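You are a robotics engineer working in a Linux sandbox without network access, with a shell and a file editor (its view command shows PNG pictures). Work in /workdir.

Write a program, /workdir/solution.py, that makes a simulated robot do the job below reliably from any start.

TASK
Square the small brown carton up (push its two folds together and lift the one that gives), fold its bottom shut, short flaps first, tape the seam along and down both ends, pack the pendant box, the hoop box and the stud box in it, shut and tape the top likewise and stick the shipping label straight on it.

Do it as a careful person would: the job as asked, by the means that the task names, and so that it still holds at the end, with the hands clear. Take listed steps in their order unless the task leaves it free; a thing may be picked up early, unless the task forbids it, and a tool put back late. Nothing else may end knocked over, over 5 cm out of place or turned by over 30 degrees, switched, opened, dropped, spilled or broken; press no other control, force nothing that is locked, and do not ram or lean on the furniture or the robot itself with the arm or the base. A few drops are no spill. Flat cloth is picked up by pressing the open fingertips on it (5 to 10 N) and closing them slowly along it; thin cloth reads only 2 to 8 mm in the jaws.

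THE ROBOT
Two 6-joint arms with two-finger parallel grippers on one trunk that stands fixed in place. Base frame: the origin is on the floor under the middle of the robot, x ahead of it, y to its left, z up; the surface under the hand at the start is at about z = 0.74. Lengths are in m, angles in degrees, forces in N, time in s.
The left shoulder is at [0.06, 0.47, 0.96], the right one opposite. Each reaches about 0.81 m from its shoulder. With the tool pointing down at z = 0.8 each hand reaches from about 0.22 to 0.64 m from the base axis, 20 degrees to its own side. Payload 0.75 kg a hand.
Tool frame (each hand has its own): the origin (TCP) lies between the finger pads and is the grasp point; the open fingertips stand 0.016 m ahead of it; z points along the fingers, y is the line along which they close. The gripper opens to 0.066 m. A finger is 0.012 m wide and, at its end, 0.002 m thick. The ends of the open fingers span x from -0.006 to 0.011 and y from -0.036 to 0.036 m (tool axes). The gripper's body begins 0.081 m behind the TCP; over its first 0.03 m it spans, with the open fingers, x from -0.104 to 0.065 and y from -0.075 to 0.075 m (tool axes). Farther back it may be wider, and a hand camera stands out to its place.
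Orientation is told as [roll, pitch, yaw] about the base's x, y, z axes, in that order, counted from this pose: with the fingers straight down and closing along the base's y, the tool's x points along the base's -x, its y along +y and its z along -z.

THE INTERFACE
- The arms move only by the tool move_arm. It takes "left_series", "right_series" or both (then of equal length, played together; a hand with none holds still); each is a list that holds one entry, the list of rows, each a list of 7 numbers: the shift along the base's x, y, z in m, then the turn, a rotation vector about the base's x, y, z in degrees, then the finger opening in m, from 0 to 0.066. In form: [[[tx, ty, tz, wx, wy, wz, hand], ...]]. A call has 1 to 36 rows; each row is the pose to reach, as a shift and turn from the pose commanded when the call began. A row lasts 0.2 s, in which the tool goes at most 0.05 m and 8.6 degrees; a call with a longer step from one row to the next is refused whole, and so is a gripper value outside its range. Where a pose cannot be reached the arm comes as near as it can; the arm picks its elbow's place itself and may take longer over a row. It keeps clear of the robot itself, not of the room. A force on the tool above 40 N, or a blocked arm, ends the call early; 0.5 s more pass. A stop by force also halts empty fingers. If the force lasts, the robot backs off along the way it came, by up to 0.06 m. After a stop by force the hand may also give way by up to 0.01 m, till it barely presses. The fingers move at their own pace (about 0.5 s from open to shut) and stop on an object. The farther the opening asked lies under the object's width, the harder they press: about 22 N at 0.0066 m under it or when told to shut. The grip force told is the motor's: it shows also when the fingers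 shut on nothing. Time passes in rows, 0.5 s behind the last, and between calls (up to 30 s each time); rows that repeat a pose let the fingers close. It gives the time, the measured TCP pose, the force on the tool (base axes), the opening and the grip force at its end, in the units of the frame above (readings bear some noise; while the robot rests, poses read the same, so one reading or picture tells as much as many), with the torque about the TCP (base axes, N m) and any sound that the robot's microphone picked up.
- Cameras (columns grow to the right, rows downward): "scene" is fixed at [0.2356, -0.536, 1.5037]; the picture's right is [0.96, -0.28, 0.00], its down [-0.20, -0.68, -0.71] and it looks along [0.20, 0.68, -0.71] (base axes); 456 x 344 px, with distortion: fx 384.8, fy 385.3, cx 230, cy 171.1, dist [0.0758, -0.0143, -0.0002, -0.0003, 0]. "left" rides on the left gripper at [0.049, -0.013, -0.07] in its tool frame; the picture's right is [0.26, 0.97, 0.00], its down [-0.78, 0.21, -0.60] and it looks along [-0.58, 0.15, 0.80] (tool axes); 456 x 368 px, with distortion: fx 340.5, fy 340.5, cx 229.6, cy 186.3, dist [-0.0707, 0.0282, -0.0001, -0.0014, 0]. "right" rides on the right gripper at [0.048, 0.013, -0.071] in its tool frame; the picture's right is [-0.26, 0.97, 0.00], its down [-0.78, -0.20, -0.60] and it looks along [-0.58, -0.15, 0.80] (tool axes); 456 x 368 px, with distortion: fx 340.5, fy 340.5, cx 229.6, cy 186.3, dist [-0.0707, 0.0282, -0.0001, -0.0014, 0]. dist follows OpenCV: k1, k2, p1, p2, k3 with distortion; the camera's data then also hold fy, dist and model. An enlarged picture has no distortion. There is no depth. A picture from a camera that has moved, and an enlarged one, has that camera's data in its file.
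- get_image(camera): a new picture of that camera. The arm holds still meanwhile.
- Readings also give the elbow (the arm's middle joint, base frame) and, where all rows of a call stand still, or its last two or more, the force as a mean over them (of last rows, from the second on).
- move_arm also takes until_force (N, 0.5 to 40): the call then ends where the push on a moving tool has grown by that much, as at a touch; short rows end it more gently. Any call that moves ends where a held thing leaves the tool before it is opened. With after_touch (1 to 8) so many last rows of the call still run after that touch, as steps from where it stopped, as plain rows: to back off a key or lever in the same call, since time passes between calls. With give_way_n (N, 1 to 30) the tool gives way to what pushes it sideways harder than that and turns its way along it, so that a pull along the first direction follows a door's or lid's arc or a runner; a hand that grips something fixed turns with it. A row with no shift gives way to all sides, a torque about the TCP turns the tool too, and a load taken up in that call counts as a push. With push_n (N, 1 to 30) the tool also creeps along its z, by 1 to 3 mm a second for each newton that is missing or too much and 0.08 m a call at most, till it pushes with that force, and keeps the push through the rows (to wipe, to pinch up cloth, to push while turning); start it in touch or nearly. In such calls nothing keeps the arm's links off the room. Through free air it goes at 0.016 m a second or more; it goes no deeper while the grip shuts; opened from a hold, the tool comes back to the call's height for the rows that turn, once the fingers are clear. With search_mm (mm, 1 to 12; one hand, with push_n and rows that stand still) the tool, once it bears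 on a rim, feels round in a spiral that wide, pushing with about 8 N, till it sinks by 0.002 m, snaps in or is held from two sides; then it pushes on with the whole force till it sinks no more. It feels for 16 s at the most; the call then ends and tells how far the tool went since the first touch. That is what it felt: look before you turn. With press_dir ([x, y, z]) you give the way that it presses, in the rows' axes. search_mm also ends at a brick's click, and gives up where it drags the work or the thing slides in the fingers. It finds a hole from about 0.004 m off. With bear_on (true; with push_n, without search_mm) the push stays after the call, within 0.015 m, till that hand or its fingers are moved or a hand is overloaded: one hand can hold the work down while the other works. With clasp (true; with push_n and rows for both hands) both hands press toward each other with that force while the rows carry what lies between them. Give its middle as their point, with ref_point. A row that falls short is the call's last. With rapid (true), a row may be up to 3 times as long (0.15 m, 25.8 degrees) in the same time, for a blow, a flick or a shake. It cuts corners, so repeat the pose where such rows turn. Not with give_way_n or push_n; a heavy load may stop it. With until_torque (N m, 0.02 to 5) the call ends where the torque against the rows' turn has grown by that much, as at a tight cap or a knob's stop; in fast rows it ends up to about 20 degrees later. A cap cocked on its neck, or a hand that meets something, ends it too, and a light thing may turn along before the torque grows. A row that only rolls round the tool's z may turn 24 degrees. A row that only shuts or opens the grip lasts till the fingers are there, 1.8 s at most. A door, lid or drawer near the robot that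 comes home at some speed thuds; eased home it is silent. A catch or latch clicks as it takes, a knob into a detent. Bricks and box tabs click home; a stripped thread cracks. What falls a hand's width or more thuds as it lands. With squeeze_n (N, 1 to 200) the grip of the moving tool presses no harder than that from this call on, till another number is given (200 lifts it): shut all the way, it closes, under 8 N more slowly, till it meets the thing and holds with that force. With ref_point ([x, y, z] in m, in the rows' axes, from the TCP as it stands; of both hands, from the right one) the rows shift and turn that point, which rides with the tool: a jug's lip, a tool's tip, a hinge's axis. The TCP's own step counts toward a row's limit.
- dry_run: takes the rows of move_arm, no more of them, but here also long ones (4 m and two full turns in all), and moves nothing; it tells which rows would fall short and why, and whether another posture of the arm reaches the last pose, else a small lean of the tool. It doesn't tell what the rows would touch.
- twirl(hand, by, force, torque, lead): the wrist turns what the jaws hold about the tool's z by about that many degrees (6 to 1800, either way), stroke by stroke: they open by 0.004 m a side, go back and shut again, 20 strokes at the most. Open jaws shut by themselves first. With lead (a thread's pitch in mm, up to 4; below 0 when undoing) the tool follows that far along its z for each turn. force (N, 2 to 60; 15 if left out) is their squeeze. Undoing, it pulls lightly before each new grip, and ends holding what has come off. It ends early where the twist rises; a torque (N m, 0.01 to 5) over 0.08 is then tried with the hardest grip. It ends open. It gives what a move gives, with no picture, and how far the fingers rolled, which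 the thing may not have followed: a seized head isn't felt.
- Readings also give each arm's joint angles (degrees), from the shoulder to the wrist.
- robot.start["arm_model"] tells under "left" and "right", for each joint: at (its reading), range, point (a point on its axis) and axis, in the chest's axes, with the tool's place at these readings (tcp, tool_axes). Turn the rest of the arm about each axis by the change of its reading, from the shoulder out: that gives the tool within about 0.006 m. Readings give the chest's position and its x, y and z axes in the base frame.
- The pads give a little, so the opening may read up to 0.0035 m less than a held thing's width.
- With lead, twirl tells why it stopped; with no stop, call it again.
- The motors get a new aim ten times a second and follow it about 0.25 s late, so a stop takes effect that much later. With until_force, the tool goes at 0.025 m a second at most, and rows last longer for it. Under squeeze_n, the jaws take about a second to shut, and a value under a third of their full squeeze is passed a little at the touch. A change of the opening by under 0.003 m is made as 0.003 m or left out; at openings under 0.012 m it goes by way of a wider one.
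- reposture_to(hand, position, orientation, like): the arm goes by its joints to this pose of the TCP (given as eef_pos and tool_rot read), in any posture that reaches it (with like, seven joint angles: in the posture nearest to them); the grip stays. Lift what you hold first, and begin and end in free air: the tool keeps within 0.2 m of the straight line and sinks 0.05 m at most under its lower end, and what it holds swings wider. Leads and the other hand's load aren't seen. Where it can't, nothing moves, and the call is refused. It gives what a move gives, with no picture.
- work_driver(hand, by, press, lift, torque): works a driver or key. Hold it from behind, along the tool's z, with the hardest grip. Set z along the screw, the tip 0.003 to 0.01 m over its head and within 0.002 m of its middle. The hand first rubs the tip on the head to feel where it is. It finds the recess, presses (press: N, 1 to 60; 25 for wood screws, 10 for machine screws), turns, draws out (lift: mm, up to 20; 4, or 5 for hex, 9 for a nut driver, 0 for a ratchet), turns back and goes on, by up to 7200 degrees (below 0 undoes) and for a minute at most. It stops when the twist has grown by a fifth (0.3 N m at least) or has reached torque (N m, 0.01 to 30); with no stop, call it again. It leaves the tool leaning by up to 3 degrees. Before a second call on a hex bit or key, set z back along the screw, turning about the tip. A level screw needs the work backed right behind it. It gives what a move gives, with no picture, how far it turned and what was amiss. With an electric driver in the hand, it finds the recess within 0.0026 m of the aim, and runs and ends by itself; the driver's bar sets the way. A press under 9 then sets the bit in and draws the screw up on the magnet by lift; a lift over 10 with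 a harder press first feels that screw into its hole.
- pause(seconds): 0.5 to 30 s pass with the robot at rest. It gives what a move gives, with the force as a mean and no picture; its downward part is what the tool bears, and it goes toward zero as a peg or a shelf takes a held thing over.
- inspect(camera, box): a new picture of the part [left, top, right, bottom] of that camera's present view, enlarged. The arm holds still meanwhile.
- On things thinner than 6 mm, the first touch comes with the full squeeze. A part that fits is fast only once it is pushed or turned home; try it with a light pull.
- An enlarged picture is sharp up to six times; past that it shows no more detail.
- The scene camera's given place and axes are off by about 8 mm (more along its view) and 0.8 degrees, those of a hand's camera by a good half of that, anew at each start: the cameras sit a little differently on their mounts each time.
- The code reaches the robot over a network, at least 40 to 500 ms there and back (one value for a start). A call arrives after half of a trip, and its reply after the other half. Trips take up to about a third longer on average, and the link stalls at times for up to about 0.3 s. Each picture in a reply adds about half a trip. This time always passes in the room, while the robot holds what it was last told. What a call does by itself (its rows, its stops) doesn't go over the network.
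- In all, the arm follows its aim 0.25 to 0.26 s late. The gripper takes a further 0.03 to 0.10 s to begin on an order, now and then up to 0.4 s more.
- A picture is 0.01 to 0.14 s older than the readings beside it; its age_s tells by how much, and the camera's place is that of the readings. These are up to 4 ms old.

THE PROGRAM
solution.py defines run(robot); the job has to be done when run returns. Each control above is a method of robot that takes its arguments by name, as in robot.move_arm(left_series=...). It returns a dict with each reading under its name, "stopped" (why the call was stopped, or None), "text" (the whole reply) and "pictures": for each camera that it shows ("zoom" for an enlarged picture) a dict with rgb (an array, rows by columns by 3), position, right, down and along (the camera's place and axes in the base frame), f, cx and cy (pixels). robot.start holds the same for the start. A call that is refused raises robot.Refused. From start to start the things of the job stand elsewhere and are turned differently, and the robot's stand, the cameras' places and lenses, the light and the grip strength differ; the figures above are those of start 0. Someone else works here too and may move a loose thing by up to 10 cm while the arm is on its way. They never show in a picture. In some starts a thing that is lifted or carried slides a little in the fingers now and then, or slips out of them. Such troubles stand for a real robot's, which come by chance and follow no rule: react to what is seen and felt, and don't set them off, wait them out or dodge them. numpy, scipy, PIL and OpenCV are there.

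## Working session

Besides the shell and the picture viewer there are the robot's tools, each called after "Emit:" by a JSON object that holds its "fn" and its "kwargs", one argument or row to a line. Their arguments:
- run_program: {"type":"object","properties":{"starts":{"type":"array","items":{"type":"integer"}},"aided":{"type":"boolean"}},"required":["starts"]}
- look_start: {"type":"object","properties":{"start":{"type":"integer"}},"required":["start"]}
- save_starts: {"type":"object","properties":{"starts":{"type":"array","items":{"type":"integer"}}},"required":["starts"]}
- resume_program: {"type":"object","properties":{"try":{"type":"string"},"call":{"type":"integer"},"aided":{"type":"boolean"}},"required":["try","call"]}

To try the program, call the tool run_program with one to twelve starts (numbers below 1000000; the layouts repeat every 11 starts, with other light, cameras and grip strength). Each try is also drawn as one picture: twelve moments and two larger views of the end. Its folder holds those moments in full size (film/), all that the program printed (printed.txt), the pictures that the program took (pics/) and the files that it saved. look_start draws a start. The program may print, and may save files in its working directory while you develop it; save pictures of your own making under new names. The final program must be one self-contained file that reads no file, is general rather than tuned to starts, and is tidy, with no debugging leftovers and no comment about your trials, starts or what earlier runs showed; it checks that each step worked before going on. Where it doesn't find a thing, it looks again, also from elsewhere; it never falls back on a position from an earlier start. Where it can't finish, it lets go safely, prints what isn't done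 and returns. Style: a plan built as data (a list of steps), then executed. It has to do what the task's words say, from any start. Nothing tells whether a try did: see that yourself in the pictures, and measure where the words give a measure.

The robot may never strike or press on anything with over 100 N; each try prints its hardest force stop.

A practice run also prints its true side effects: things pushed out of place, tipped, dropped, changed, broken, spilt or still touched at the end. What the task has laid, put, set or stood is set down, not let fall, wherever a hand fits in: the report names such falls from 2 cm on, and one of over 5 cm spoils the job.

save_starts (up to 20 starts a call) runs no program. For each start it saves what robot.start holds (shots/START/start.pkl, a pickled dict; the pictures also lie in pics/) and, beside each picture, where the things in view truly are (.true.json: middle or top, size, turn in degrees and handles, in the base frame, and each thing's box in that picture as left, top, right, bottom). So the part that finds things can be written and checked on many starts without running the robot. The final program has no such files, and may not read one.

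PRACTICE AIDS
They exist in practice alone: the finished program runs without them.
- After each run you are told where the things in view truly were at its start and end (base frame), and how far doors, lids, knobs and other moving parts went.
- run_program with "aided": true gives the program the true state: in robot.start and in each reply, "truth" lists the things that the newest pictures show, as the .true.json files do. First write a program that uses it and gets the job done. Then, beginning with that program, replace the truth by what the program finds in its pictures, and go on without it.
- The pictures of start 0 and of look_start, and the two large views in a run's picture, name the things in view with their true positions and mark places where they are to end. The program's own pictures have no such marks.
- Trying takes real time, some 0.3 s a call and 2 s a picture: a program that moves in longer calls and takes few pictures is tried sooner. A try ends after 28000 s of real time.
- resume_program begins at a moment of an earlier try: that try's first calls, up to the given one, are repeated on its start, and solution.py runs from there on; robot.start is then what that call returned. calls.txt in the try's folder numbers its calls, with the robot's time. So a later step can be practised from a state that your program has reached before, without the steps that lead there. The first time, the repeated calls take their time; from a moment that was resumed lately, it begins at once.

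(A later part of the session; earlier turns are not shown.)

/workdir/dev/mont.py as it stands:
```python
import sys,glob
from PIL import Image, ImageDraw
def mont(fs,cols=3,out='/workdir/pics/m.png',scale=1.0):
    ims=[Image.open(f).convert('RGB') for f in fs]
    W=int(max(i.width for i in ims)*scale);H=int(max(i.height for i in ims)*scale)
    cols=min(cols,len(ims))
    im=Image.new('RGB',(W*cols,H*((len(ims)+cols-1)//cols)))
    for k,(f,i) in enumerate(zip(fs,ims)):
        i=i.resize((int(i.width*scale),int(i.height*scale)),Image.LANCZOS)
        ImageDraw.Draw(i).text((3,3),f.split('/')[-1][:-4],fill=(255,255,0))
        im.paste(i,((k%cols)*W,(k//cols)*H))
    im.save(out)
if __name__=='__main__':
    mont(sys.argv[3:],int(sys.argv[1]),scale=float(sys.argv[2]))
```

View /workdir/pics/m.png

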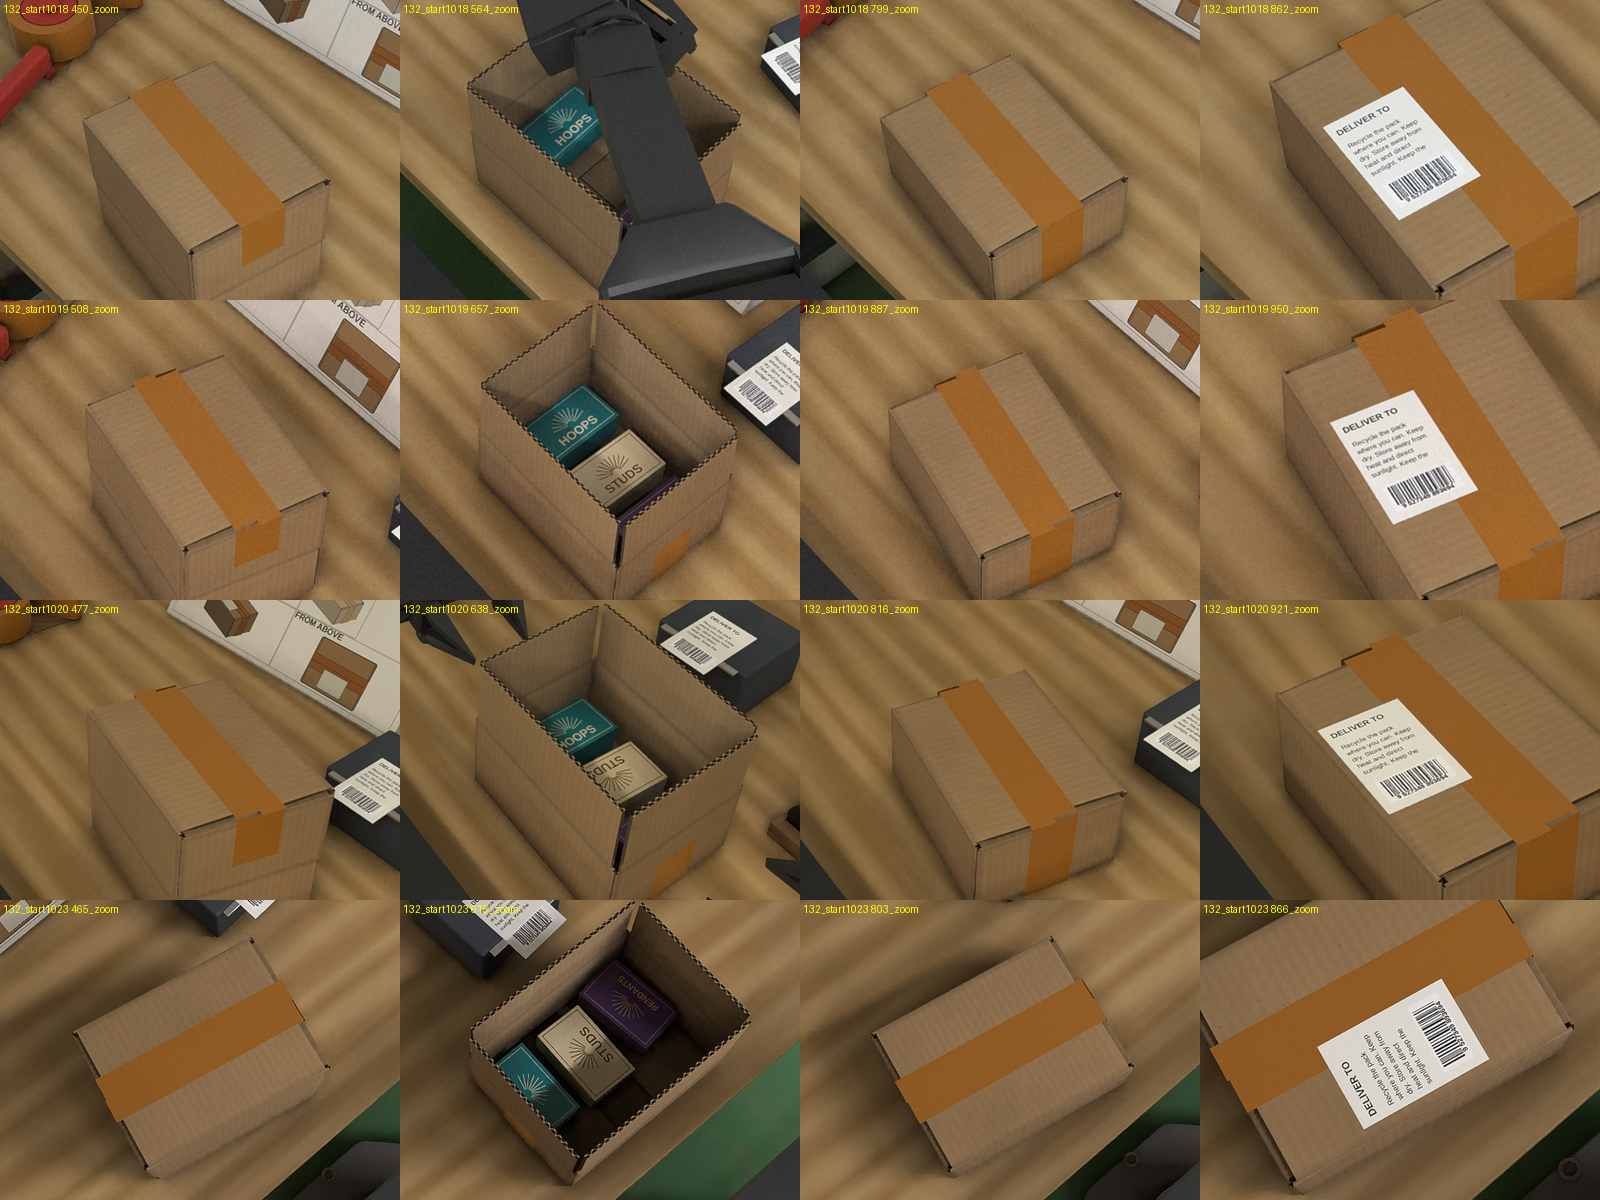

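```bash
cd /workdir && cat src/e_job.py src/f_boxes.py
```

```text
# ---------------------------------------------------------------- looking and reaching

PARK = {'left': np.array([0.0, -40, 135, 0, 75, 0]), 'right': np.array([-50.0, -40, 135, 0, 75, 0])}
# Postures from which the hand cameras see the table from many sides.
LOOKS = np.array([[82, -10, 138, -85, 57, -25], [28, 17, 82, 7, 76, -80], [25, 4, 96, 9, 57, -117],
                  [6, 17, 97, -108, -88, -146], [6, -2, 140, 101, 69, 16], [87, 28, 80, 110, -64, 41],
                  [86, 43, 61, 108, -93, 87], [85, -9, 139, 89, -64, 149], [51, 46, 37, 8, 86, 122],
                  [59, 36, 58, -3, 81, 78]], float)
SIGHT = unit([-0.43, 0, 0.89])      # the way in which a hand camera looks past the fingers


class Bench:
    """Knows where the things are, and gets the hands to them."""

    def __init__(self, robot):
        self.bot = Bot(robot)
        self.left, self.right = self.hands = self.bot.hands
        self.eyes = Eyes(self.bot)
        self.boxes = {name: Box(name) for name in BOX_HUES}
        self.label, self.gun, self.blank, self.carton = Label('label'), Gun('tape gun'), Blank('carton'), Carton('carton')

    def park(self, *hands):
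        for hand in hands or self.hands:
            if abs(hand.q - PARK[hand.side]).max() > 3:
                self.bot.move_joints(hand, PARK[hand.side])

    def put_back(self, hand):
        """Sets down what a hand holds, the way it was taken up."""
        (above, *lift), posture = hand.taken
        self.bot.move_joints(hand, posture)
        hand.load, hand.taken = NOTHING, None
        self.bot.go(hand, *lift[-2::-1], step=0.008)
        self.bot.grip(hand, above[2])
        self.bot.fly(hand, above, step=0.015)

    def let_go(self):
        """Draws the hands back from wherever they are, puts back what they hold and parks them."""
        for hand in self.hands:
            hand.halt()
            if hand.width < 0.01 and hand.taken:
                hand.load, hand.taken = NOTHING, None
            if hand.pos[2] < TABLE + 0.27:
                back = -0.04 * at_height(hand.R[:, 2], 0) ** 3
                with contextlib.suppress(Failed):
                    self.bot.fly(hand, (hand.p + back + 0.02 * UP,), (at_height(hand.p + back, max(hand.p[2] + 0.06, TABLE + 0.23)),), step=0.012)
        for hand in self.hands:
            with contextlib.suppress(Failed):
                if hand.taken:
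                    self.put_back(hand)
                self.park(hand)

    def survey(self):
        """Looks at the table from many sides, which tells the errors of joints and cameras, and finds all things."""
        blocks = self.bot.blocks
        blocks.update(things=Block((0.6, 0), (0.9, 1.4), TABLE + 0.11), back=Block((0.85, 0), (0.56, 1.4), 1.1))
        for hand in self.hands:
            self.bot.hop(hand, hand.q - [0, 2, 0, 0, 0, 0])
        self.park()
        views = [self.eyes.zoom(np.array([x, y, LID]), 0.17) for x, y in ((.42, -.1), (.42, .15), (.42, .4), (.62, .2))]
        views = [view for view in views if view]
        for hand in self.hands:
            for q in LOOKS:
                self.bot.move_joints(hand, q)
                views.append(self.eyes.look(hand))
            self.park(hand)
        self.eyes.calibrate(views)
        things = [*self.boxes.values(), self.label, self.gun, self.blank]
        doubtful = [thing for thing in things if not thing.update(views, near=False) or thing.quality < thing.sure - 0.1]
        if doubtful:
            views += self.scan()
        for thing in things:
            if thing in doubtful and not thing.update(views, near=False):
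                raise Failed(f'the {thing.name} is not to be seen')
            self.note(thing)
        wood = likeness(views, GRID + TABLE * UP, WOOD, True)
        self.edge = table_edge(wood)
        del blocks['things'], blocks['back']
        blocks['leaflet'] = Block((bare_up_to(wood, 0.5, 0.25, 0.38) + 0.25, 0.275), (0.4, 0.35), 1.1)
        front = bare_up_to(wood, 0.4, -0.65, -0.3)
        blocks['display'] = Block([(front + 0.2, -0.65), (front + 0.27, -0.65)], (0.4, 0.6), np.array([TABLE + 0.05, 1.1]))
        self.lane = np.array([max(self.edge + 0.075, 0.29), -0.3])
        self.queue = sorted(self.boxes, key=lambda name: norm(self.boxes[name].values[:2] - self.lane))
        blocks['wall'] = Block((0.5, self.gun.values[1] + 0.35), (1, 0.4), 1.6)

    def note(self, thing):
        """Has the arms keep clear of a thing."""
        along, yaw = thing.axes[:, 0], thing.values[2]
        if isinstance(thing, Box):
            block = Block(thing.centre, BOX[:2], LID, yaw)
        elif thing is self.label:
            block = Block(thing.centre + 0.026 * along, (0.142, 0.12), LABEL_LEVEL, yaw)
        elif thing is self.gun:
            middles = thing.centre + np.array([(-0.12, -0.027, 0), (0, 0, 0), (0.08, -0.04, 0)]) @ thing.axes.T
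            block = Block(middles, [(0.14, 0.03), (0.112, 0.112), (0.1, 0.08)], thing.level - np.array([0.01, 0, 0]), yaw)
        elif thing is self.blank:
            run, rise = 2 * HALF_WIDE * toward(thing.values[3])[:2]
            block = Block(thing.centre + run / 2 * along, (0.21 + abs(run), 0.24), TABLE + 2 * CARD + rise, yaw)
        else:
            block = Block(thing.centre, (0.208, 0.158), thing.level + 0.008 + FLAP * cos(thing.folds.min()), yaw)
        self.bot.blocks[thing.name] = block

    def glance(self, thing):
        """Pictures of a thing from all cameras that face it."""
        views = [self.eyes.zoom(thing.centre, thing.radius)]
        for hand in self.hands:
            ray = (thing.centre - hand.pos) @ hand.rot - LENS * [1, hand.sign, 1]
            if 0.1 < norm(ray) < 0.6 and unit(ray) @ (LENS_AXES[:, 2] * [1, hand.sign, 1]) > cos(28):
                views.append(self.eyes.look(hand))
        views = [view for view in views if view]
        for view, hand in itertools.product(views, self.hands):
            middles, radii = hand.balls(hand.q_read + hand.offset)
            view.cover(middles[0, len(GRIPPER):-6], radii[len(GRIPPER):-6])
        return views

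    def peer(self, hand, point, aside=0, leans=(0, 15, -15, 30)):
        """Holds a hand's camera over a place, if it can."""
        course = heading(point - hand.shoulder)
        for lean, distance, swing in itertools.product(leans, (0.28, 0.22), (aside, aside / 2, -20, 20)):
            axes = tilt(course + swing, lean)
            pose = point - axes @ (distance * SIGHT + LENS), axes, OPEN
            q = self.bot.posture_for(hand, [pose], margin=0.03)
            if q is not None and self.bot.apart(hand, q)[0] > 0.05:
                self.bot.travel(hand, [pose])
                return True
        return False

    def overview(self, thing):
        """Pictures of a thing with no arm over it: from the scene camera, and from a hand if the arms hide it from that."""
        views = self.glance(thing)
        points = corners_of(thing.shape(thing.values))
        if not any((view.shows(view.project(points)) & ~view.at(view.arms, view.project(points))).mean() > 0.7 for view in views):
            for hand in self.hands:
                if self.peer(hand, thing.centre):
                    views.append(self.eyes.look(hand))
                    self.park(hand)
        return views

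    def scan(self):
        """Pictures of the whole table from above."""
        views = []
        for hand in self.hands:
            for x, y in ((0.4, 0.6), (0.4, 0.4), (0.35, 0.15), (0.5, 0.1)):
                if self.peer(hand, np.array([x, hand.sign * y, LID]), -20):
                    views.append(self.eyes.look(hand))
            self.park(hand)
        return views

    def seek(self, thing, free=None):
        """Looks for a thing from elsewhere, with the hands that are free."""
        free, views = self.hands if free is None else free, []
        for aside in (0, 40, -40) if free else ():
            self.park(*free)
            views += [self.eyes.zoom(thing.centre, thing.radius + 0.1)] * (aside == 0)
            for hand in free:
                if self.peer(hand, thing.centre, aside):
                    views.append(self.eyes.look(hand))
                    self.park(hand)
            if thing.update([view for view in views if view]):
                return
        if len(free) < 2 or not thing.update([view for view in views if view] + self.scan(), near=False):
            raise Failed(f'the {thing.name} is not to be seen')

    def find(self, thing, free=None):
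        """Looks where a thing is now."""
        if not thing.update(self.glance(thing)):
            self.seek(thing, free)
        self.note(thing)

    def choose(self, route, options, ignore=()):
        """The first option, a hand and what else a route takes, with which that hand can go the route."""
        return next((option for option in options if self.bot.posture_for(option[0], route(*option), ignore) is not None), None)

    def line_up(self, thing, go, free=None):
        """Has go() bring the hands near a thing, and again till they are near where it is seen from there."""
        sought = False
        for _ in range(4):
            go()
            before = thing.values
            if thing.update(self.glance(thing)) or sought:
                self.note(thing)
                if norm(thing.values[:2] - before[:2]) < 0.025 and abs(wrap(thing.values[2] - before[2], 180)) < 12:
                    return go()
            else:
                self.seek(thing, free)
                self.note(thing)
                sought = True
        raise Failed(f'the {thing.name} does not stay where it is seen')

    def approach(self, thing, route, options, ignore=(), free=None):
        """Brings a hand to the start of a route at a thing. Gives the hand and the route."""
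        def go():
            option = self.choose(route, options, (thing.name, *ignore))
            if option is None:
                raise Failed(f'no hand gets at the {thing.name}')
            self.bot.travel(option[0], route(*option), (thing.name, *ignore))
            return option[0], route(*option)

        return self.line_up(thing, go, free)

    def drag(self, thing, hands, spot, top, moves):
        """Presses the spread fingertips on a spot of a thing and draws it along the table.
        The moves tell the spot's shift in x and y and the turn, from the start on; it makes as many as the arm can."""
        def route(hand, count, lean, way):
            axes = tilt(thing.values[2] + way, lean)
            tip = at_height(thing.centre + thing.axes @ spot, top + 0.003)
            return [by_tip(tip + 0.09 * UP + 0.03 * axes[:, 0], axes, OPEN), by_tip(tip, axes),
                    *[by_tip(tip + at_height(move, 0), spin(move[2]) @ axes) for move in moves[:count]]]

        options = itertools.product(hands, range(len(moves), 0, -1), (0, 12, 24), (0, 180) if thing is self.blank else (90, -90))
        before = thing.centre
        hand, (_, start, *path) = self.approach(thing, route, list(options), ['table', *self.boxes])
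        if norm(thing.centre - before) > 0.025:
            return
        legs = np.diff([start[0], *[pose[0] for pose in path]], axis=0)
        self.bot.fly(hand, (start[0] + 0.012 * UP,))
        self.bot.go(hand, start, step=0.006)
        self.bot.go(hand, start, start, start, *path[:-1], (path[-1][0] + 0.004 * unit(legs[-1]), path[-1][1]),
                    step=max(0.012, norm(legs).sum() / 26), push_n=7)
        self.bot.shift(hand, 0.05 * UP, step=0.02)
        self.bot.hop(hand, hand.q - [0, 4, 0, 0, 0, 0])
        move = moves[len(path) - 1]
        shift = at_height(move, 0) + (np.eye(3) - spin(move[2])) @ thing.axes @ spot
        thing.values = thing.values + np.r_[shift[:2], move[2], np.zeros(len(thing.values) - 3)]
        self.note(thing)


# ---------------------------------------------------------------- the boxes

BOX_GRIP = LID - 0.002      # the TCP's height on a box


class Boxes(Bench):
    def holds_box(self, hand):
        return BOX[1] - 0.008 < hand.width < BOX[1] + 0.005

    def take_box(self, hand, pose):
        self.bot.fly(hand, (pose[0] + 0.028 * UP,), step=0.02)
        self.bot.settle({hand: hand.p})
        self.bot.go(hand, pose, step=0.008)
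        self.bot.grip(hand, 0)

    def move_box(self, box, goal, via):
        """Carries a box low over the table and sets it down lengthwise to the robot's side."""
        def route(hand, way, lean, roll, end):
            axes = tilt(box.values[2] + way, lean, roll)
            grip, low = at_height(box.centre, BOX_GRIP), BOX_GRIP + 0.019
            return [(grip + 0.08 * UP + 0.04 * axes[:, 0], axes, OPEN), (grip, axes), (at_height(grip, low), axes),
                    (at_height(via, low), tilt(end, lean, roll)), (at_height(goal, low),), (at_height(goal, BOX_GRIP),)]

        def options(hand):
            return [(hand, way, lean, roll, end) for lean in (0, 15, 28) for roll in (0, 180) for way in (0, 180)
                    for end in (90, -90)]

        ignore = (*self.boxes, 'label', 'carton')
        for _ in range(6):
            if norm(box.centre - at_height(goal, LID)) < 0.02 and abs(wrap(box.values[2] - 90, 180)) < 15:
                return
            beside = box.centre + np.outer([-0.055, 0.055], box.axes[:, 1])
            if self.bot.blocks['label'].distance(beside).min() < 0.005:
                self.drag(box, (self.right, self.left), np.zeros(3), LID, [-0.06 * self.label.axes[:, 0]])
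                continue
            hand, stop = self.right, goal
            if self.choose(route, options(hand), ignore) is None:
                self.park(self.right)
                hand, stop, kept = self.left, np.array([self.edge + 0.12, 0]), (goal, via)
                goal = via = stop
            _, poses = self.approach(box, route, options(hand), ignore)
            self.take_box(hand, poses[1])
            try:
                height = hand.pos[2]
                if self.holds_box(hand):
                    self.bot.fly(hand, *poses[2:5], step=0.025)
                    self.bot.go(hand, (at_height(hand.p, height + 0.001),), step=0.005)
                    box.values = np.r_[stop, 90]
            except Failed:
                box.values = np.r_[hand.pos[:2], heading(hand.rot[:, 1]) - 90]
            self.bot.grip(hand, OPEN)
            self.bot.fly(hand, (hand.p + 0.08 * UP,))
            self.find(box)
            if hand is self.left:
                goal, via = kept
                self.park(hand)
        raise Failed(f'the {box.name} does not get out of the way')

    def clear_boxes(self):
        """Lines the boxes up at the right, to make room for the carton."""
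        for y, name in zip((-0.6, -0.49, -0.38), self.queue):
            self.move_box(self.boxes[name], np.array([self.lane[0], y]), self.lane)
        self.park()
```

```bash
cd /workdir && cat src/g_fold.py src/h_move.py
```

```text
# ---------------------------------------------------------------- folding the flaps

# Level fingers bear on a short flap's edge and take it along, then draw back onto its face:
# the tips' way inward and up from the hinge, and the hand's lean.
SHORT_FOLD = [(-0.02, 0.11, 88), (0.015, 0.1, 88), (0.015, 0.078, 88), (0.036, 0.072, 88), (0.054, 0.064, 88), (0.07, 0.051, 88),
              (0.081, 0.036, 86), (0.087, 0.021, 84), (0.08, 0.011, 80), (0.066, 0.002, 72), (0.05, -0.002, 60)]
# A long flap is stiff at first: how far it is folded, and the force on its edge.
LONG_FOLD = [(0, 7), (15, 8), (30, 5), (45, 3), (54, 3), (66, 2), (80, 2), (92, 2), (92, 2)]
# How the flaps rest when they are let go after each part of the folding.
FOLD_STATES = [(0, 0, 0, 0), (54, 54, 2, 0), (85, 85, 30, 0), (88, 88, 52, 0), (88, 88, 52, 34)]


def flank(point, course, lean, opening, back=0.0):
    """The pose that lays the fingers' lower side on a point, so far back from their tips."""
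    axes = tilt(course, lean, 180)
    return by_tip(point + (0.006 + 0.123 * back) * axes[:, 0] + back * axes[:, 2], axes, opening)


class Folding(Bench):
    def on_carton(self, u, n, z):
        """A point given along, across and above the middle of the carton's rim."""
        return self.carton.centre + self.carton.axes @ [u, n, z]

    def watch(self, *folds, plain=0.0):
        """Looks how the carton has shifted under the hands, which stay where they are; a match must be so plain to count.
        The folds are told as they should be, followed by two bounds where they are to be read."""
        carton, views = self.carton, self.glance(self.carton)
        expected = carton.values = np.r_[carton.values[:4], [np.ravel(fold)[0] for fold in folds]]
        if carton.update(views, far=False) and carton.quality < plain:
            carton.values = expected
        for k, fold in enumerate(folds):
            if np.ndim(fold) and not carton.taped:
                carton.read_fold(views, k, *fold[1:], 12)
        self.note(carton)

    def see_folds(self, states):
        """Looks, with the hands out of the way, how far the folding has got."""
        self.park()
        views = self.overview(self.carton)
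        self.carton.recognise(views, states)
        if not self.carton.update(views):
            self.seek(self.carton)
        self.note(self.carton)

    @property
    def short_flaps_caught(self):
        return self.carton.folds[:2].min() > 75 and self.carton.folds[2] > 22

    @property
    def folded(self):
        return self.short_flaps_caught and self.carton.folds[3] > 18

    def at_short_flap(self, hand, inward, up, lean):
        course = self.carton.values[2] + 90 - 90 * hand.sign
        return flank(self.on_carton(hand.sign * (inward - HALF_LONG - CARD / 2), 0, up), course, lean, 0.04)

    def fold_short_flaps(self):
        """Presses both short flaps down at once, so that their pushes cancel."""
        def go():
            paths = {hand: [self.at_short_flap(hand, *stop) for stop in SHORT_FOLD] for hand in self.hands}
            for hand, path in paths.items():
                self.bot.travel(hand, path, ['carton', 'label'])
            return paths

        if self.short_flaps_caught:
            return
        paths = self.line_up(self.carton, go)
        self.bot.play({hand: path[:2] for hand, path in paths.items()}, free=True, step=0.012)
        for part in (slice(2, 8), slice(8, None)):
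            self.bot.play({hand: path[part] for hand, path in paths.items()}, step=0.006, swing=3)
            self.bot.settle({hand: path[part][-1][0] for hand, path in paths.items()})

    def hold_short_flaps(self):
        """The left hand takes over both short flaps from above, which frees the right one."""
        bot, left, right = self.bot, self.left, self.right

        def holding(fold, up=0.0, across=0.048):
            n = self.carton.axes[:, 1]
            return by_tip(self.on_carton(0.067 * (sin(fold) - 1), across, 0.067 * cos(fold) + up + 0.002), frame(0.2 * n - UP, -n), OPEN)

        if self.short_flaps_caught:
            return
        bot.go(left, self.at_short_flap(left, 0.045, 0.025, 66), self.at_short_flap(left, 0.03, 0.05, 70), step=0.012)
        bot.fly(left, self.at_short_flap(left, 0, 0.11, 70))
        self.watch(50, 90, *self.carton.folds[2:])
        path = [holding(50, 0.06, 0.03), holding(50, 0.012), *map(holding, (50, 60, 75, 95))]
        bot.travel(left, path, ['carton'])
        bot.fly(left, path[1])
        bot.settle({left: left.p})
        bot.go(left, *path[2:], step=0.005)
        bot.go(right, self.at_short_flap(right, 0.04, 0.02, 66), self.at_short_flap(right, 0, 0.05, 70), step=0.012)
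        bot.fly(right, self.at_short_flap(right, -0.05, 0.09, 75))
        self.watch((93, 45, 100), (93, 45, 100), *self.carton.folds[2:])
        if self.carton.folds[:2].min() < 68:
            raise Failed('a short flap has got away from the fingers')

    def at_near_flap(self, fold, force=0.0, up=0.0, back=0.0):
        """The right finger's flank on the edge of the near long flap."""
        edge = self.on_carton(0.04, FLAP * sin(fold) - HALF_WIDE - CARD / 2 - back, CARD + FLAP * cos(fold) + up)
        pose = flank(edge, self.carton.values[2] + 120, min(self.lean, np.interp(fold, [50, 92], [88, 64])), 0, 0.018)
        return self.right.pressing(pose, force * (0.25 * self.carton.axes[:, 1] - UP), edge)

    def fold_near_flap(self):
        """Presses the near long flap over the short ones, so that the left hand can leave them."""
        bot, left, right, near = self.bot, self.left, self.right, self.at_near_flap
        held, start = not self.short_flaps_caught, max(self.carton.folds[2], 0)

        def route(_, lean, push=0):
            self.lean = lean
            return [near(start, 0, 0.03, 0.04), near(start, 0, 0.015, 0.004), near(start, 0, 0, 0.004),
                    *[near(max(fold, start), min(force, push)) for fold, force in LONG_FOLD]]

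        if self.folded:
            return
        bot.travel(right, route(*self.choose(route, [(right, lean) for lean in range(88, 67, -3)], ['carton']) or (right, 66)), ['carton'])
        path = route(right, self.lean, 10 if held else 2)
        bot.fly(right, path[1])
        bot.go(right, *path[2:8], step=0.007)
        self.watch(92, 92, (52, 0, 75), self.carton.folds[3])
        if self.carton.folds[2] < 30:
            raise Failed('the near long flap is stuck')
        if held:
            bot.fly(left, (left.p + 0.105 * UP - 0.02 * self.carton.axes[:, 1],))
        bot.track(right, route(right, self.lean, 2)[8:], step=0.008, swing=3)
        self.watch(90, 90, 90, 0)

    def fold_far_flap(self):
        """Draws the far long flap in. Let go, the long flaps spring half way up but keep the short ones down."""
        bot, left, right, near = self.bot, self.left, self.right, self.at_near_flap

        def far(fold, off=0.007, up=0.0):
            n, radius = self.carton.axes[:, 1], np.interp(fold, [0, 40], [0.06, 0.055])
            tip = self.on_carton(-0.045, HALF_WIDE + CARD / 2, CARD + up) + arc(90 - fold, -n, radius) + arc(180 - fold, -n, off)
            return by_tip(tip, frame(0.55 * n - UP, -n), OPEN)

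        if self.folded:
            return
        bot.travel(left, [far(0, 0.04, 0.04), far(0, 0.04), far(40), far(78)], ['carton'], 0.002)
        bot.fly(left, far(0, 0.04))
        bot.track(left, [far(0, 0.025), far(20, 0.012), far(40), far(60, 0.005), far(78, 0.003)], 0.008, step=0.008)
        bot.go(left, far(70), far(50), far(35), far(35, 0.01, 0.05), step=0.015)
        bot.go(right, near(70), near(50), near(35), near(35, 0, 0.02), step=0.015)
        bot.fly(right, near(35, 0, 0.05, 0.06))
        self.see_folds(FOLD_STATES)
        if not self.folded:
            raise Failed('the flaps have sprung open again')


# ---------------------------------------------------------------- carrying the carton

LIFT = 0.018    # the carton is carried this far over the table
SQUEEZE = 9     # and clasped with this force


def rolled(place, angle):
    """A stop for the carton on the table, rolled from its side onto its top flaps (90) or its bottom (-90):
    its middle, its axes (along, bottom to top, across) and the hands' lean toward its top."""
    height = (LONG_RIM + (FLAP if angle > 0 else CARD / 2)) * abs(sin(angle)) + (HALF_WIDE + CARD) * cos(angle)
    return at_height(place, TABLE + height), spin(place[2]) @ turn(-angle * X), np.interp(angle, [-90, 0], [-11, 15])


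def carried(stops):
    """From the first of the stops to the last, by way of all of them lifted."""
    return [stops[0], *[(middle + LIFT * UP, *rest) for middle, *rest in stops], stops[-1]]


class Carrying(Folding):
    def at_end(self, hand, stop, gap=HALF_LONG + CARD, offset=0.0, up=0.0, opening=OPEN):
        middle, axes, lean = stop
        tip = middle + axes @ [-hand.sign * gap, 0.014, offset] + up * UP
        return by_tip(tip, axes @ frame([hand.sign * cos(lean), sin(lean), 0], -Y), opening)

    def clasp(self, thing, route, offset=0.0, opening=0.012):
        """Clasps the carton by its ends between the fingertips of both hands, and takes it along a route.
        With the left hand spread and the right one nearly shut, all fingertips bear."""
        def pose(hand, stop, gap, up=0.0, force=0.0):
            at = self.at_end(hand, stop, gap, offset, up, OPEN if hand is self.left else opening)
            return hand.pressing(at, force * hand.sign * stop[1][:, 0], at[0])

        def both(stops, gap, up=0.0, force=0.0, **options):
            self.bot.play({hand: [pose(hand, stop, gap, up, force) for stop in stops] for hand in self.hands}, **options)

        def go():
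            stops = route()
            for hand in self.hands:
                self.bot.travel(hand, [pose(hand, stops[0], wall + 0.06, 0.04), *[pose(hand, stop, wall) for stop in stops]],
                                [thing.name, 'label', 'tape gun'], 0.002)
            return stops

        wall = HALF_LONG + CARD
        first, *stops = self.line_up(thing, go)
        both([first], wall + 0.04, free=True)
        both([first], wall + 0.022, free=True, step=0.01)
        both([first], wall, step=0.008)
        both([first], wall, force=SQUEEZE, step=0.008)
        both(stops[:-1], wall, force=SQUEEZE, step=0.015, swing=5)
        both(stops[-1:], wall, force=SQUEEZE, step=0.004)
        both(stops[-1:], wall, step=0.008)
        both(stops[-1:], wall + 0.02, step=0.008, free=True)
        both(stops[-1:], wall + 0.05, 0.03, step=0.012, free=True)

    def work_place(self):
        """Where both hands reach all flaps and the gun can pass: x, y and yaw."""
        return np.array([max(0.4, self.edge + 0.125), 0.122, -102])

    def stand_up(self):
        """Stands the open carton on its top flaps, with its bottom up."""
        blank, place = self.blank, self.work_place()

        def route():
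            middle = blank.centre + CARD * UP + arc(blank.values[3], blank.axes[:, 0], HALF_WIDE)
            start = np.array([max(middle[0], 0.335), place[1], -90])
            return carried([(middle, blank.axes, 15), *[rolled(start + (place - start) * angle / 90, angle) for angle in range(0, 91, 10)]])

        self.clasp(blank, route, 0.022)
        self.carton.values = np.r_[place, 90, 0, 0, 0, 0]
        self.find(self.carton)

    def turn_over(self):
        """Turns the carton onto its taped bottom. Its open flaps swing away from the robot, short of the label."""
        carton, (near, far) = self.carton, np.minimum(self.label.tip[0] - np.array([0.155, 0.11]), 0.37)

        def place(angle):
            return np.array([np.interp(angle, [-70, -20], [far, near]), 0.09, -94])

        self.clasp(carton, lambda: carried([rolled(carton.values, 90), *[rolled(place(angle), angle) for angle in range(90, -91, -10)]]))
        carton.legs, carton.taped, carton.values = False, 0, np.r_[place(-90), 90, 0, 0, 0, 0]
        self.find(carton)

    def shove(self, place):
        """Carries the carton elsewhere while it stands on its flaps, and slides it there once it stands on its bottom."""
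        carton = self.carton

        def route():
            stops = [rolled(values, 90 if carton.legs else -90) for values in (carton.values, place)]
            return carried(stops) if carton.legs else [*stops, stops[-1]]

        self.clasp(carton, route, opening=0.012 if carton.legs else OPEN)
        carton.values = np.r_[place, carton.values[3:]]
        self.find(carton)

    def keep_at(self, place, leeway):
        for slack in (1, 1, 1.5, 2):
            if np.all(abs(self.carton.values[:3] - place) < slack * np.array(leeway)):
                return
            self.shove(place)
        raise Failed('the carton does not get into place')

    def place_for_folding(self):
        self.see_folds(FOLD_STATES)
        self.keep_at(self.work_place(), [0.02, 0.018, 6])

    def place_for_taping(self):
        if self.carton.folds[2:].min() > 60:
            self.see_folds([FOLD_STATES[-1], (90, 90, 90, 90)])
        self.keep_at(self.work_place(), [0.016, 0.011, 6])

    def place_for_packing(self):
        self.keep_at(np.array([np.clip(self.label.tip[0] - 0.11, self.edge + 0.07, 0.37), -0.02, -90]), [0.02, 0.02, 7])
```

```bash
cd /workdir && ls runs/132_start1021 runs/132_start1021/film; sed -n 320,372p runs/132_start1021/calls.txt | cut -c1-220; cat runs/132_start1021/printed.txt | head -30; cat dev/probe.py
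```

```text
runs/132_start1021:
calls.txt
film
film.png
pics
printed.txt
solution.py

runs/132_start1021/film:
00_0s.png
01_27s.png
02_53s.png
03_88s.png
04_159s.png
05_202s.png
06_280s.png
07_348s.png
08_477s.png
09_657s.png
10_734s.png
11_825s.png
320 459.6 s reposture_to
321 459.7 s get_image
322 461.0 s inspect
323 461.8 s move_arm
324 463.4 s reposture_to
325 464.9 s reposture_to
326 465.0 s get_image
327 468.8 s reposture_to
328 470.3 s reposture_to
329 471.5 s move_arm
330 471.6 s inspect
331 473.6 s move_arm
332 477.5 s reposture_to
333 479.3 s reposture_to
334 481.1 s reposture_to
335 482.6 s reposture_to
336 484.0 s reposture_to
337 485.0 s move_arm
338 485.8 s move_arm
339 486.6 s move_arm
340 487.3 s move_arm
341 491.6 s move_arm
342 493.8 s move_arm
343 494.9 s reposture_to
344 495.9 s move_arm
345 496.7 s move_arm
346 497.5 s move_arm
347 498.2 s move_arm
348 502.3 s move_arm
349 504.5 s move_arm
350 505.6 s reposture_to
351 506.6 s move_arm
352 507.4 s move_arm
353 508.1 s move_arm
354 508.9 s move_arm
355 512.5 s move_arm
356 512.5 s inspect
357 512.6 s get_image
358 516.6 s move_arm
359 517.4 s move_arm
360 518.7 s move_arm
361 519.9 s move_arm
362 521.2 s move_arm
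363 522.6 s move_arm
364 523.8 s move_arm
365 525.0 s move_arm
366 527.0 s move_arm
367 529.0 s move_arm
368 530.3 s move_arm
369 531.3 s move_arm
370 532.9 s move_arm
371 534.1 s move_arm
372 537.5 s move_arm
run_tape: the tape gun has slipped out of the hand
place_for_taping: the carton is not to be seen
place_for_taping: the carton is not to be seen
place_for_taping: the carton is not to be seen
Not done: tape the bottom; put the tape gun back; turn the carton over; pack the pendant box; pack the hoop box; pack the stud box; fold the top shut; tape the top; put the tape gun back; take the label; stick the label on
import numpy as np, json
def run(robot):
    s=robot.start
    print(*[l[:90] for l in s['text'].split('\n') if l.startswith(('time','heard','left_eef','left_ft_f','right_eef','right_ft_f','right_joint','stopped'))],sep=' | ')
    r=robot.get_image(camera='scene'); p=r['pictures']['scene']
    d=np.array(s['left_eef_pos'])-[0,0,.12]-p['position']; z=d@p['along']; u,v=p['cx']+p['f']*(d@p['right'])/z,p['cy']+p['f']*(d@p['down'])/z; h=p['f']*.25/z
    robot.inspect(camera='scene',box=[int(max(0,u-h*1.2)),int(max(0,v-h)),int(min(455,u+h*1.2)),int(min(343,v+h))]); robot.get_image(camera='left')
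```

```bash
cd /workdir && ls runs/132_start1022/film; cat runs/132_start1022/printed.txt; tail -60 runs/132_start1022/calls.txt | cut -c1-200; ls runs/132_start1022/pics | tail -30
```

```text
00_0s.png
01_33s.png
02_58s.png
03_95s.png
04_166s.png
05_233s.png
06_294s.png
07_408s.png
08_565s.png
09_734s.png
10_815s.png
11_913s.png
pack: the hoop box is not in the hand
pack: no hand gets at the hoop box
pack: no hand gets at the hoop box
pack: no hand gets at the hoop box
Not done: pack the hoop box; pack the stud box; fold the top shut; tape the top; put the tape gun back; take the label; stick the label on
464 814.6 s move_arm
465 816.2 s move_arm
466 817.7 s move_arm
467 819.9 s move_arm
468 821.4 s move_arm
469 823.0 s move_arm
470 824.2 s move_arm
471 826.3 s move_arm
472 828.1 s move_arm
473 829.7 s move_arm
474 830.9 s move_arm
475 831.9 s move_arm
476 834.1 s move_arm
477 837.1 s move_arm
478 838.8 s move_arm
479 839.8 s move_arm
480 841.2 s move_arm
481 843.0 s move_arm
482 845.5 s move_arm
483 845.8 s inspect
484 847.6 s move_arm
485 850.6 s reposture_to
486 852.4 s reposture_to
487 854.3 s reposture_to
488 856.6 s reposture_to
489 856.9 s get_image
490 858.4 s reposture_to
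491 860.0 s move_arm
492 861.0 s move_arm
493 862.0 s move_arm
494 863.1 s move_arm
495 864.7 s move_arm
496 866.1 s move_arm
497 867.5 s move_arm
498 869.5 s move_arm
499 873.7 s move_arm
500 875.0 s reposture_to
501 876.9 s reposture_to
502 878.8 s reposture_to
503 879.1 s inspect
504 881.4 s reposture_to
505 883.0 s reposture_to
506 884.7 s reposture_to
507 885.0 s get_image
508 888.1 s move_arm
509 891.3 s move_arm
510 892.5 s reposture_to
511 894.2 s reposture_to
512 895.8 s reposture_to
513 897.5 s reposture_to
514 897.7 s inspect
515 900.4 s move_arm
516 902.4 s move_arm
517 903.6 s reposture_to
518 904.9 s reposture_to
519 905.2 s inspect
520 907.9 s move_arm
521 909.9 s move_arm
522 911.1 s reposture_to
523 912.4 s reposture_to
477_zoom.json
477_zoom.png
478_left.json
478_left.png
479_right.json
479_right.png
492_zoom.json
492_zoom.png
493_left.json
493_left.png
494_right.json
494_right.png
498_zoom.json
498_zoom.png
499_right.json
499_right.png
504_right.json
504_right.png
533_zoom.json
533_zoom.png
539_right.json
539_right.png
554_zoom.json
554_zoom.png
558_right.json
558_right.png
565_zoom.json
565_zoom.png
571_zoom.json
571_zoom.png
```

```bash
cd /workdir && P=runs/132_start1022/pics; python3 dev/mont.py 4 0.9 $P/498_zoom.png $P/499_right.png $P/504_right.png $P/533_zoom.png $P/539_right.png $P/554_zoom.png $P/558_right.png $P/571_zoom.png
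```

```text
(no output)
```

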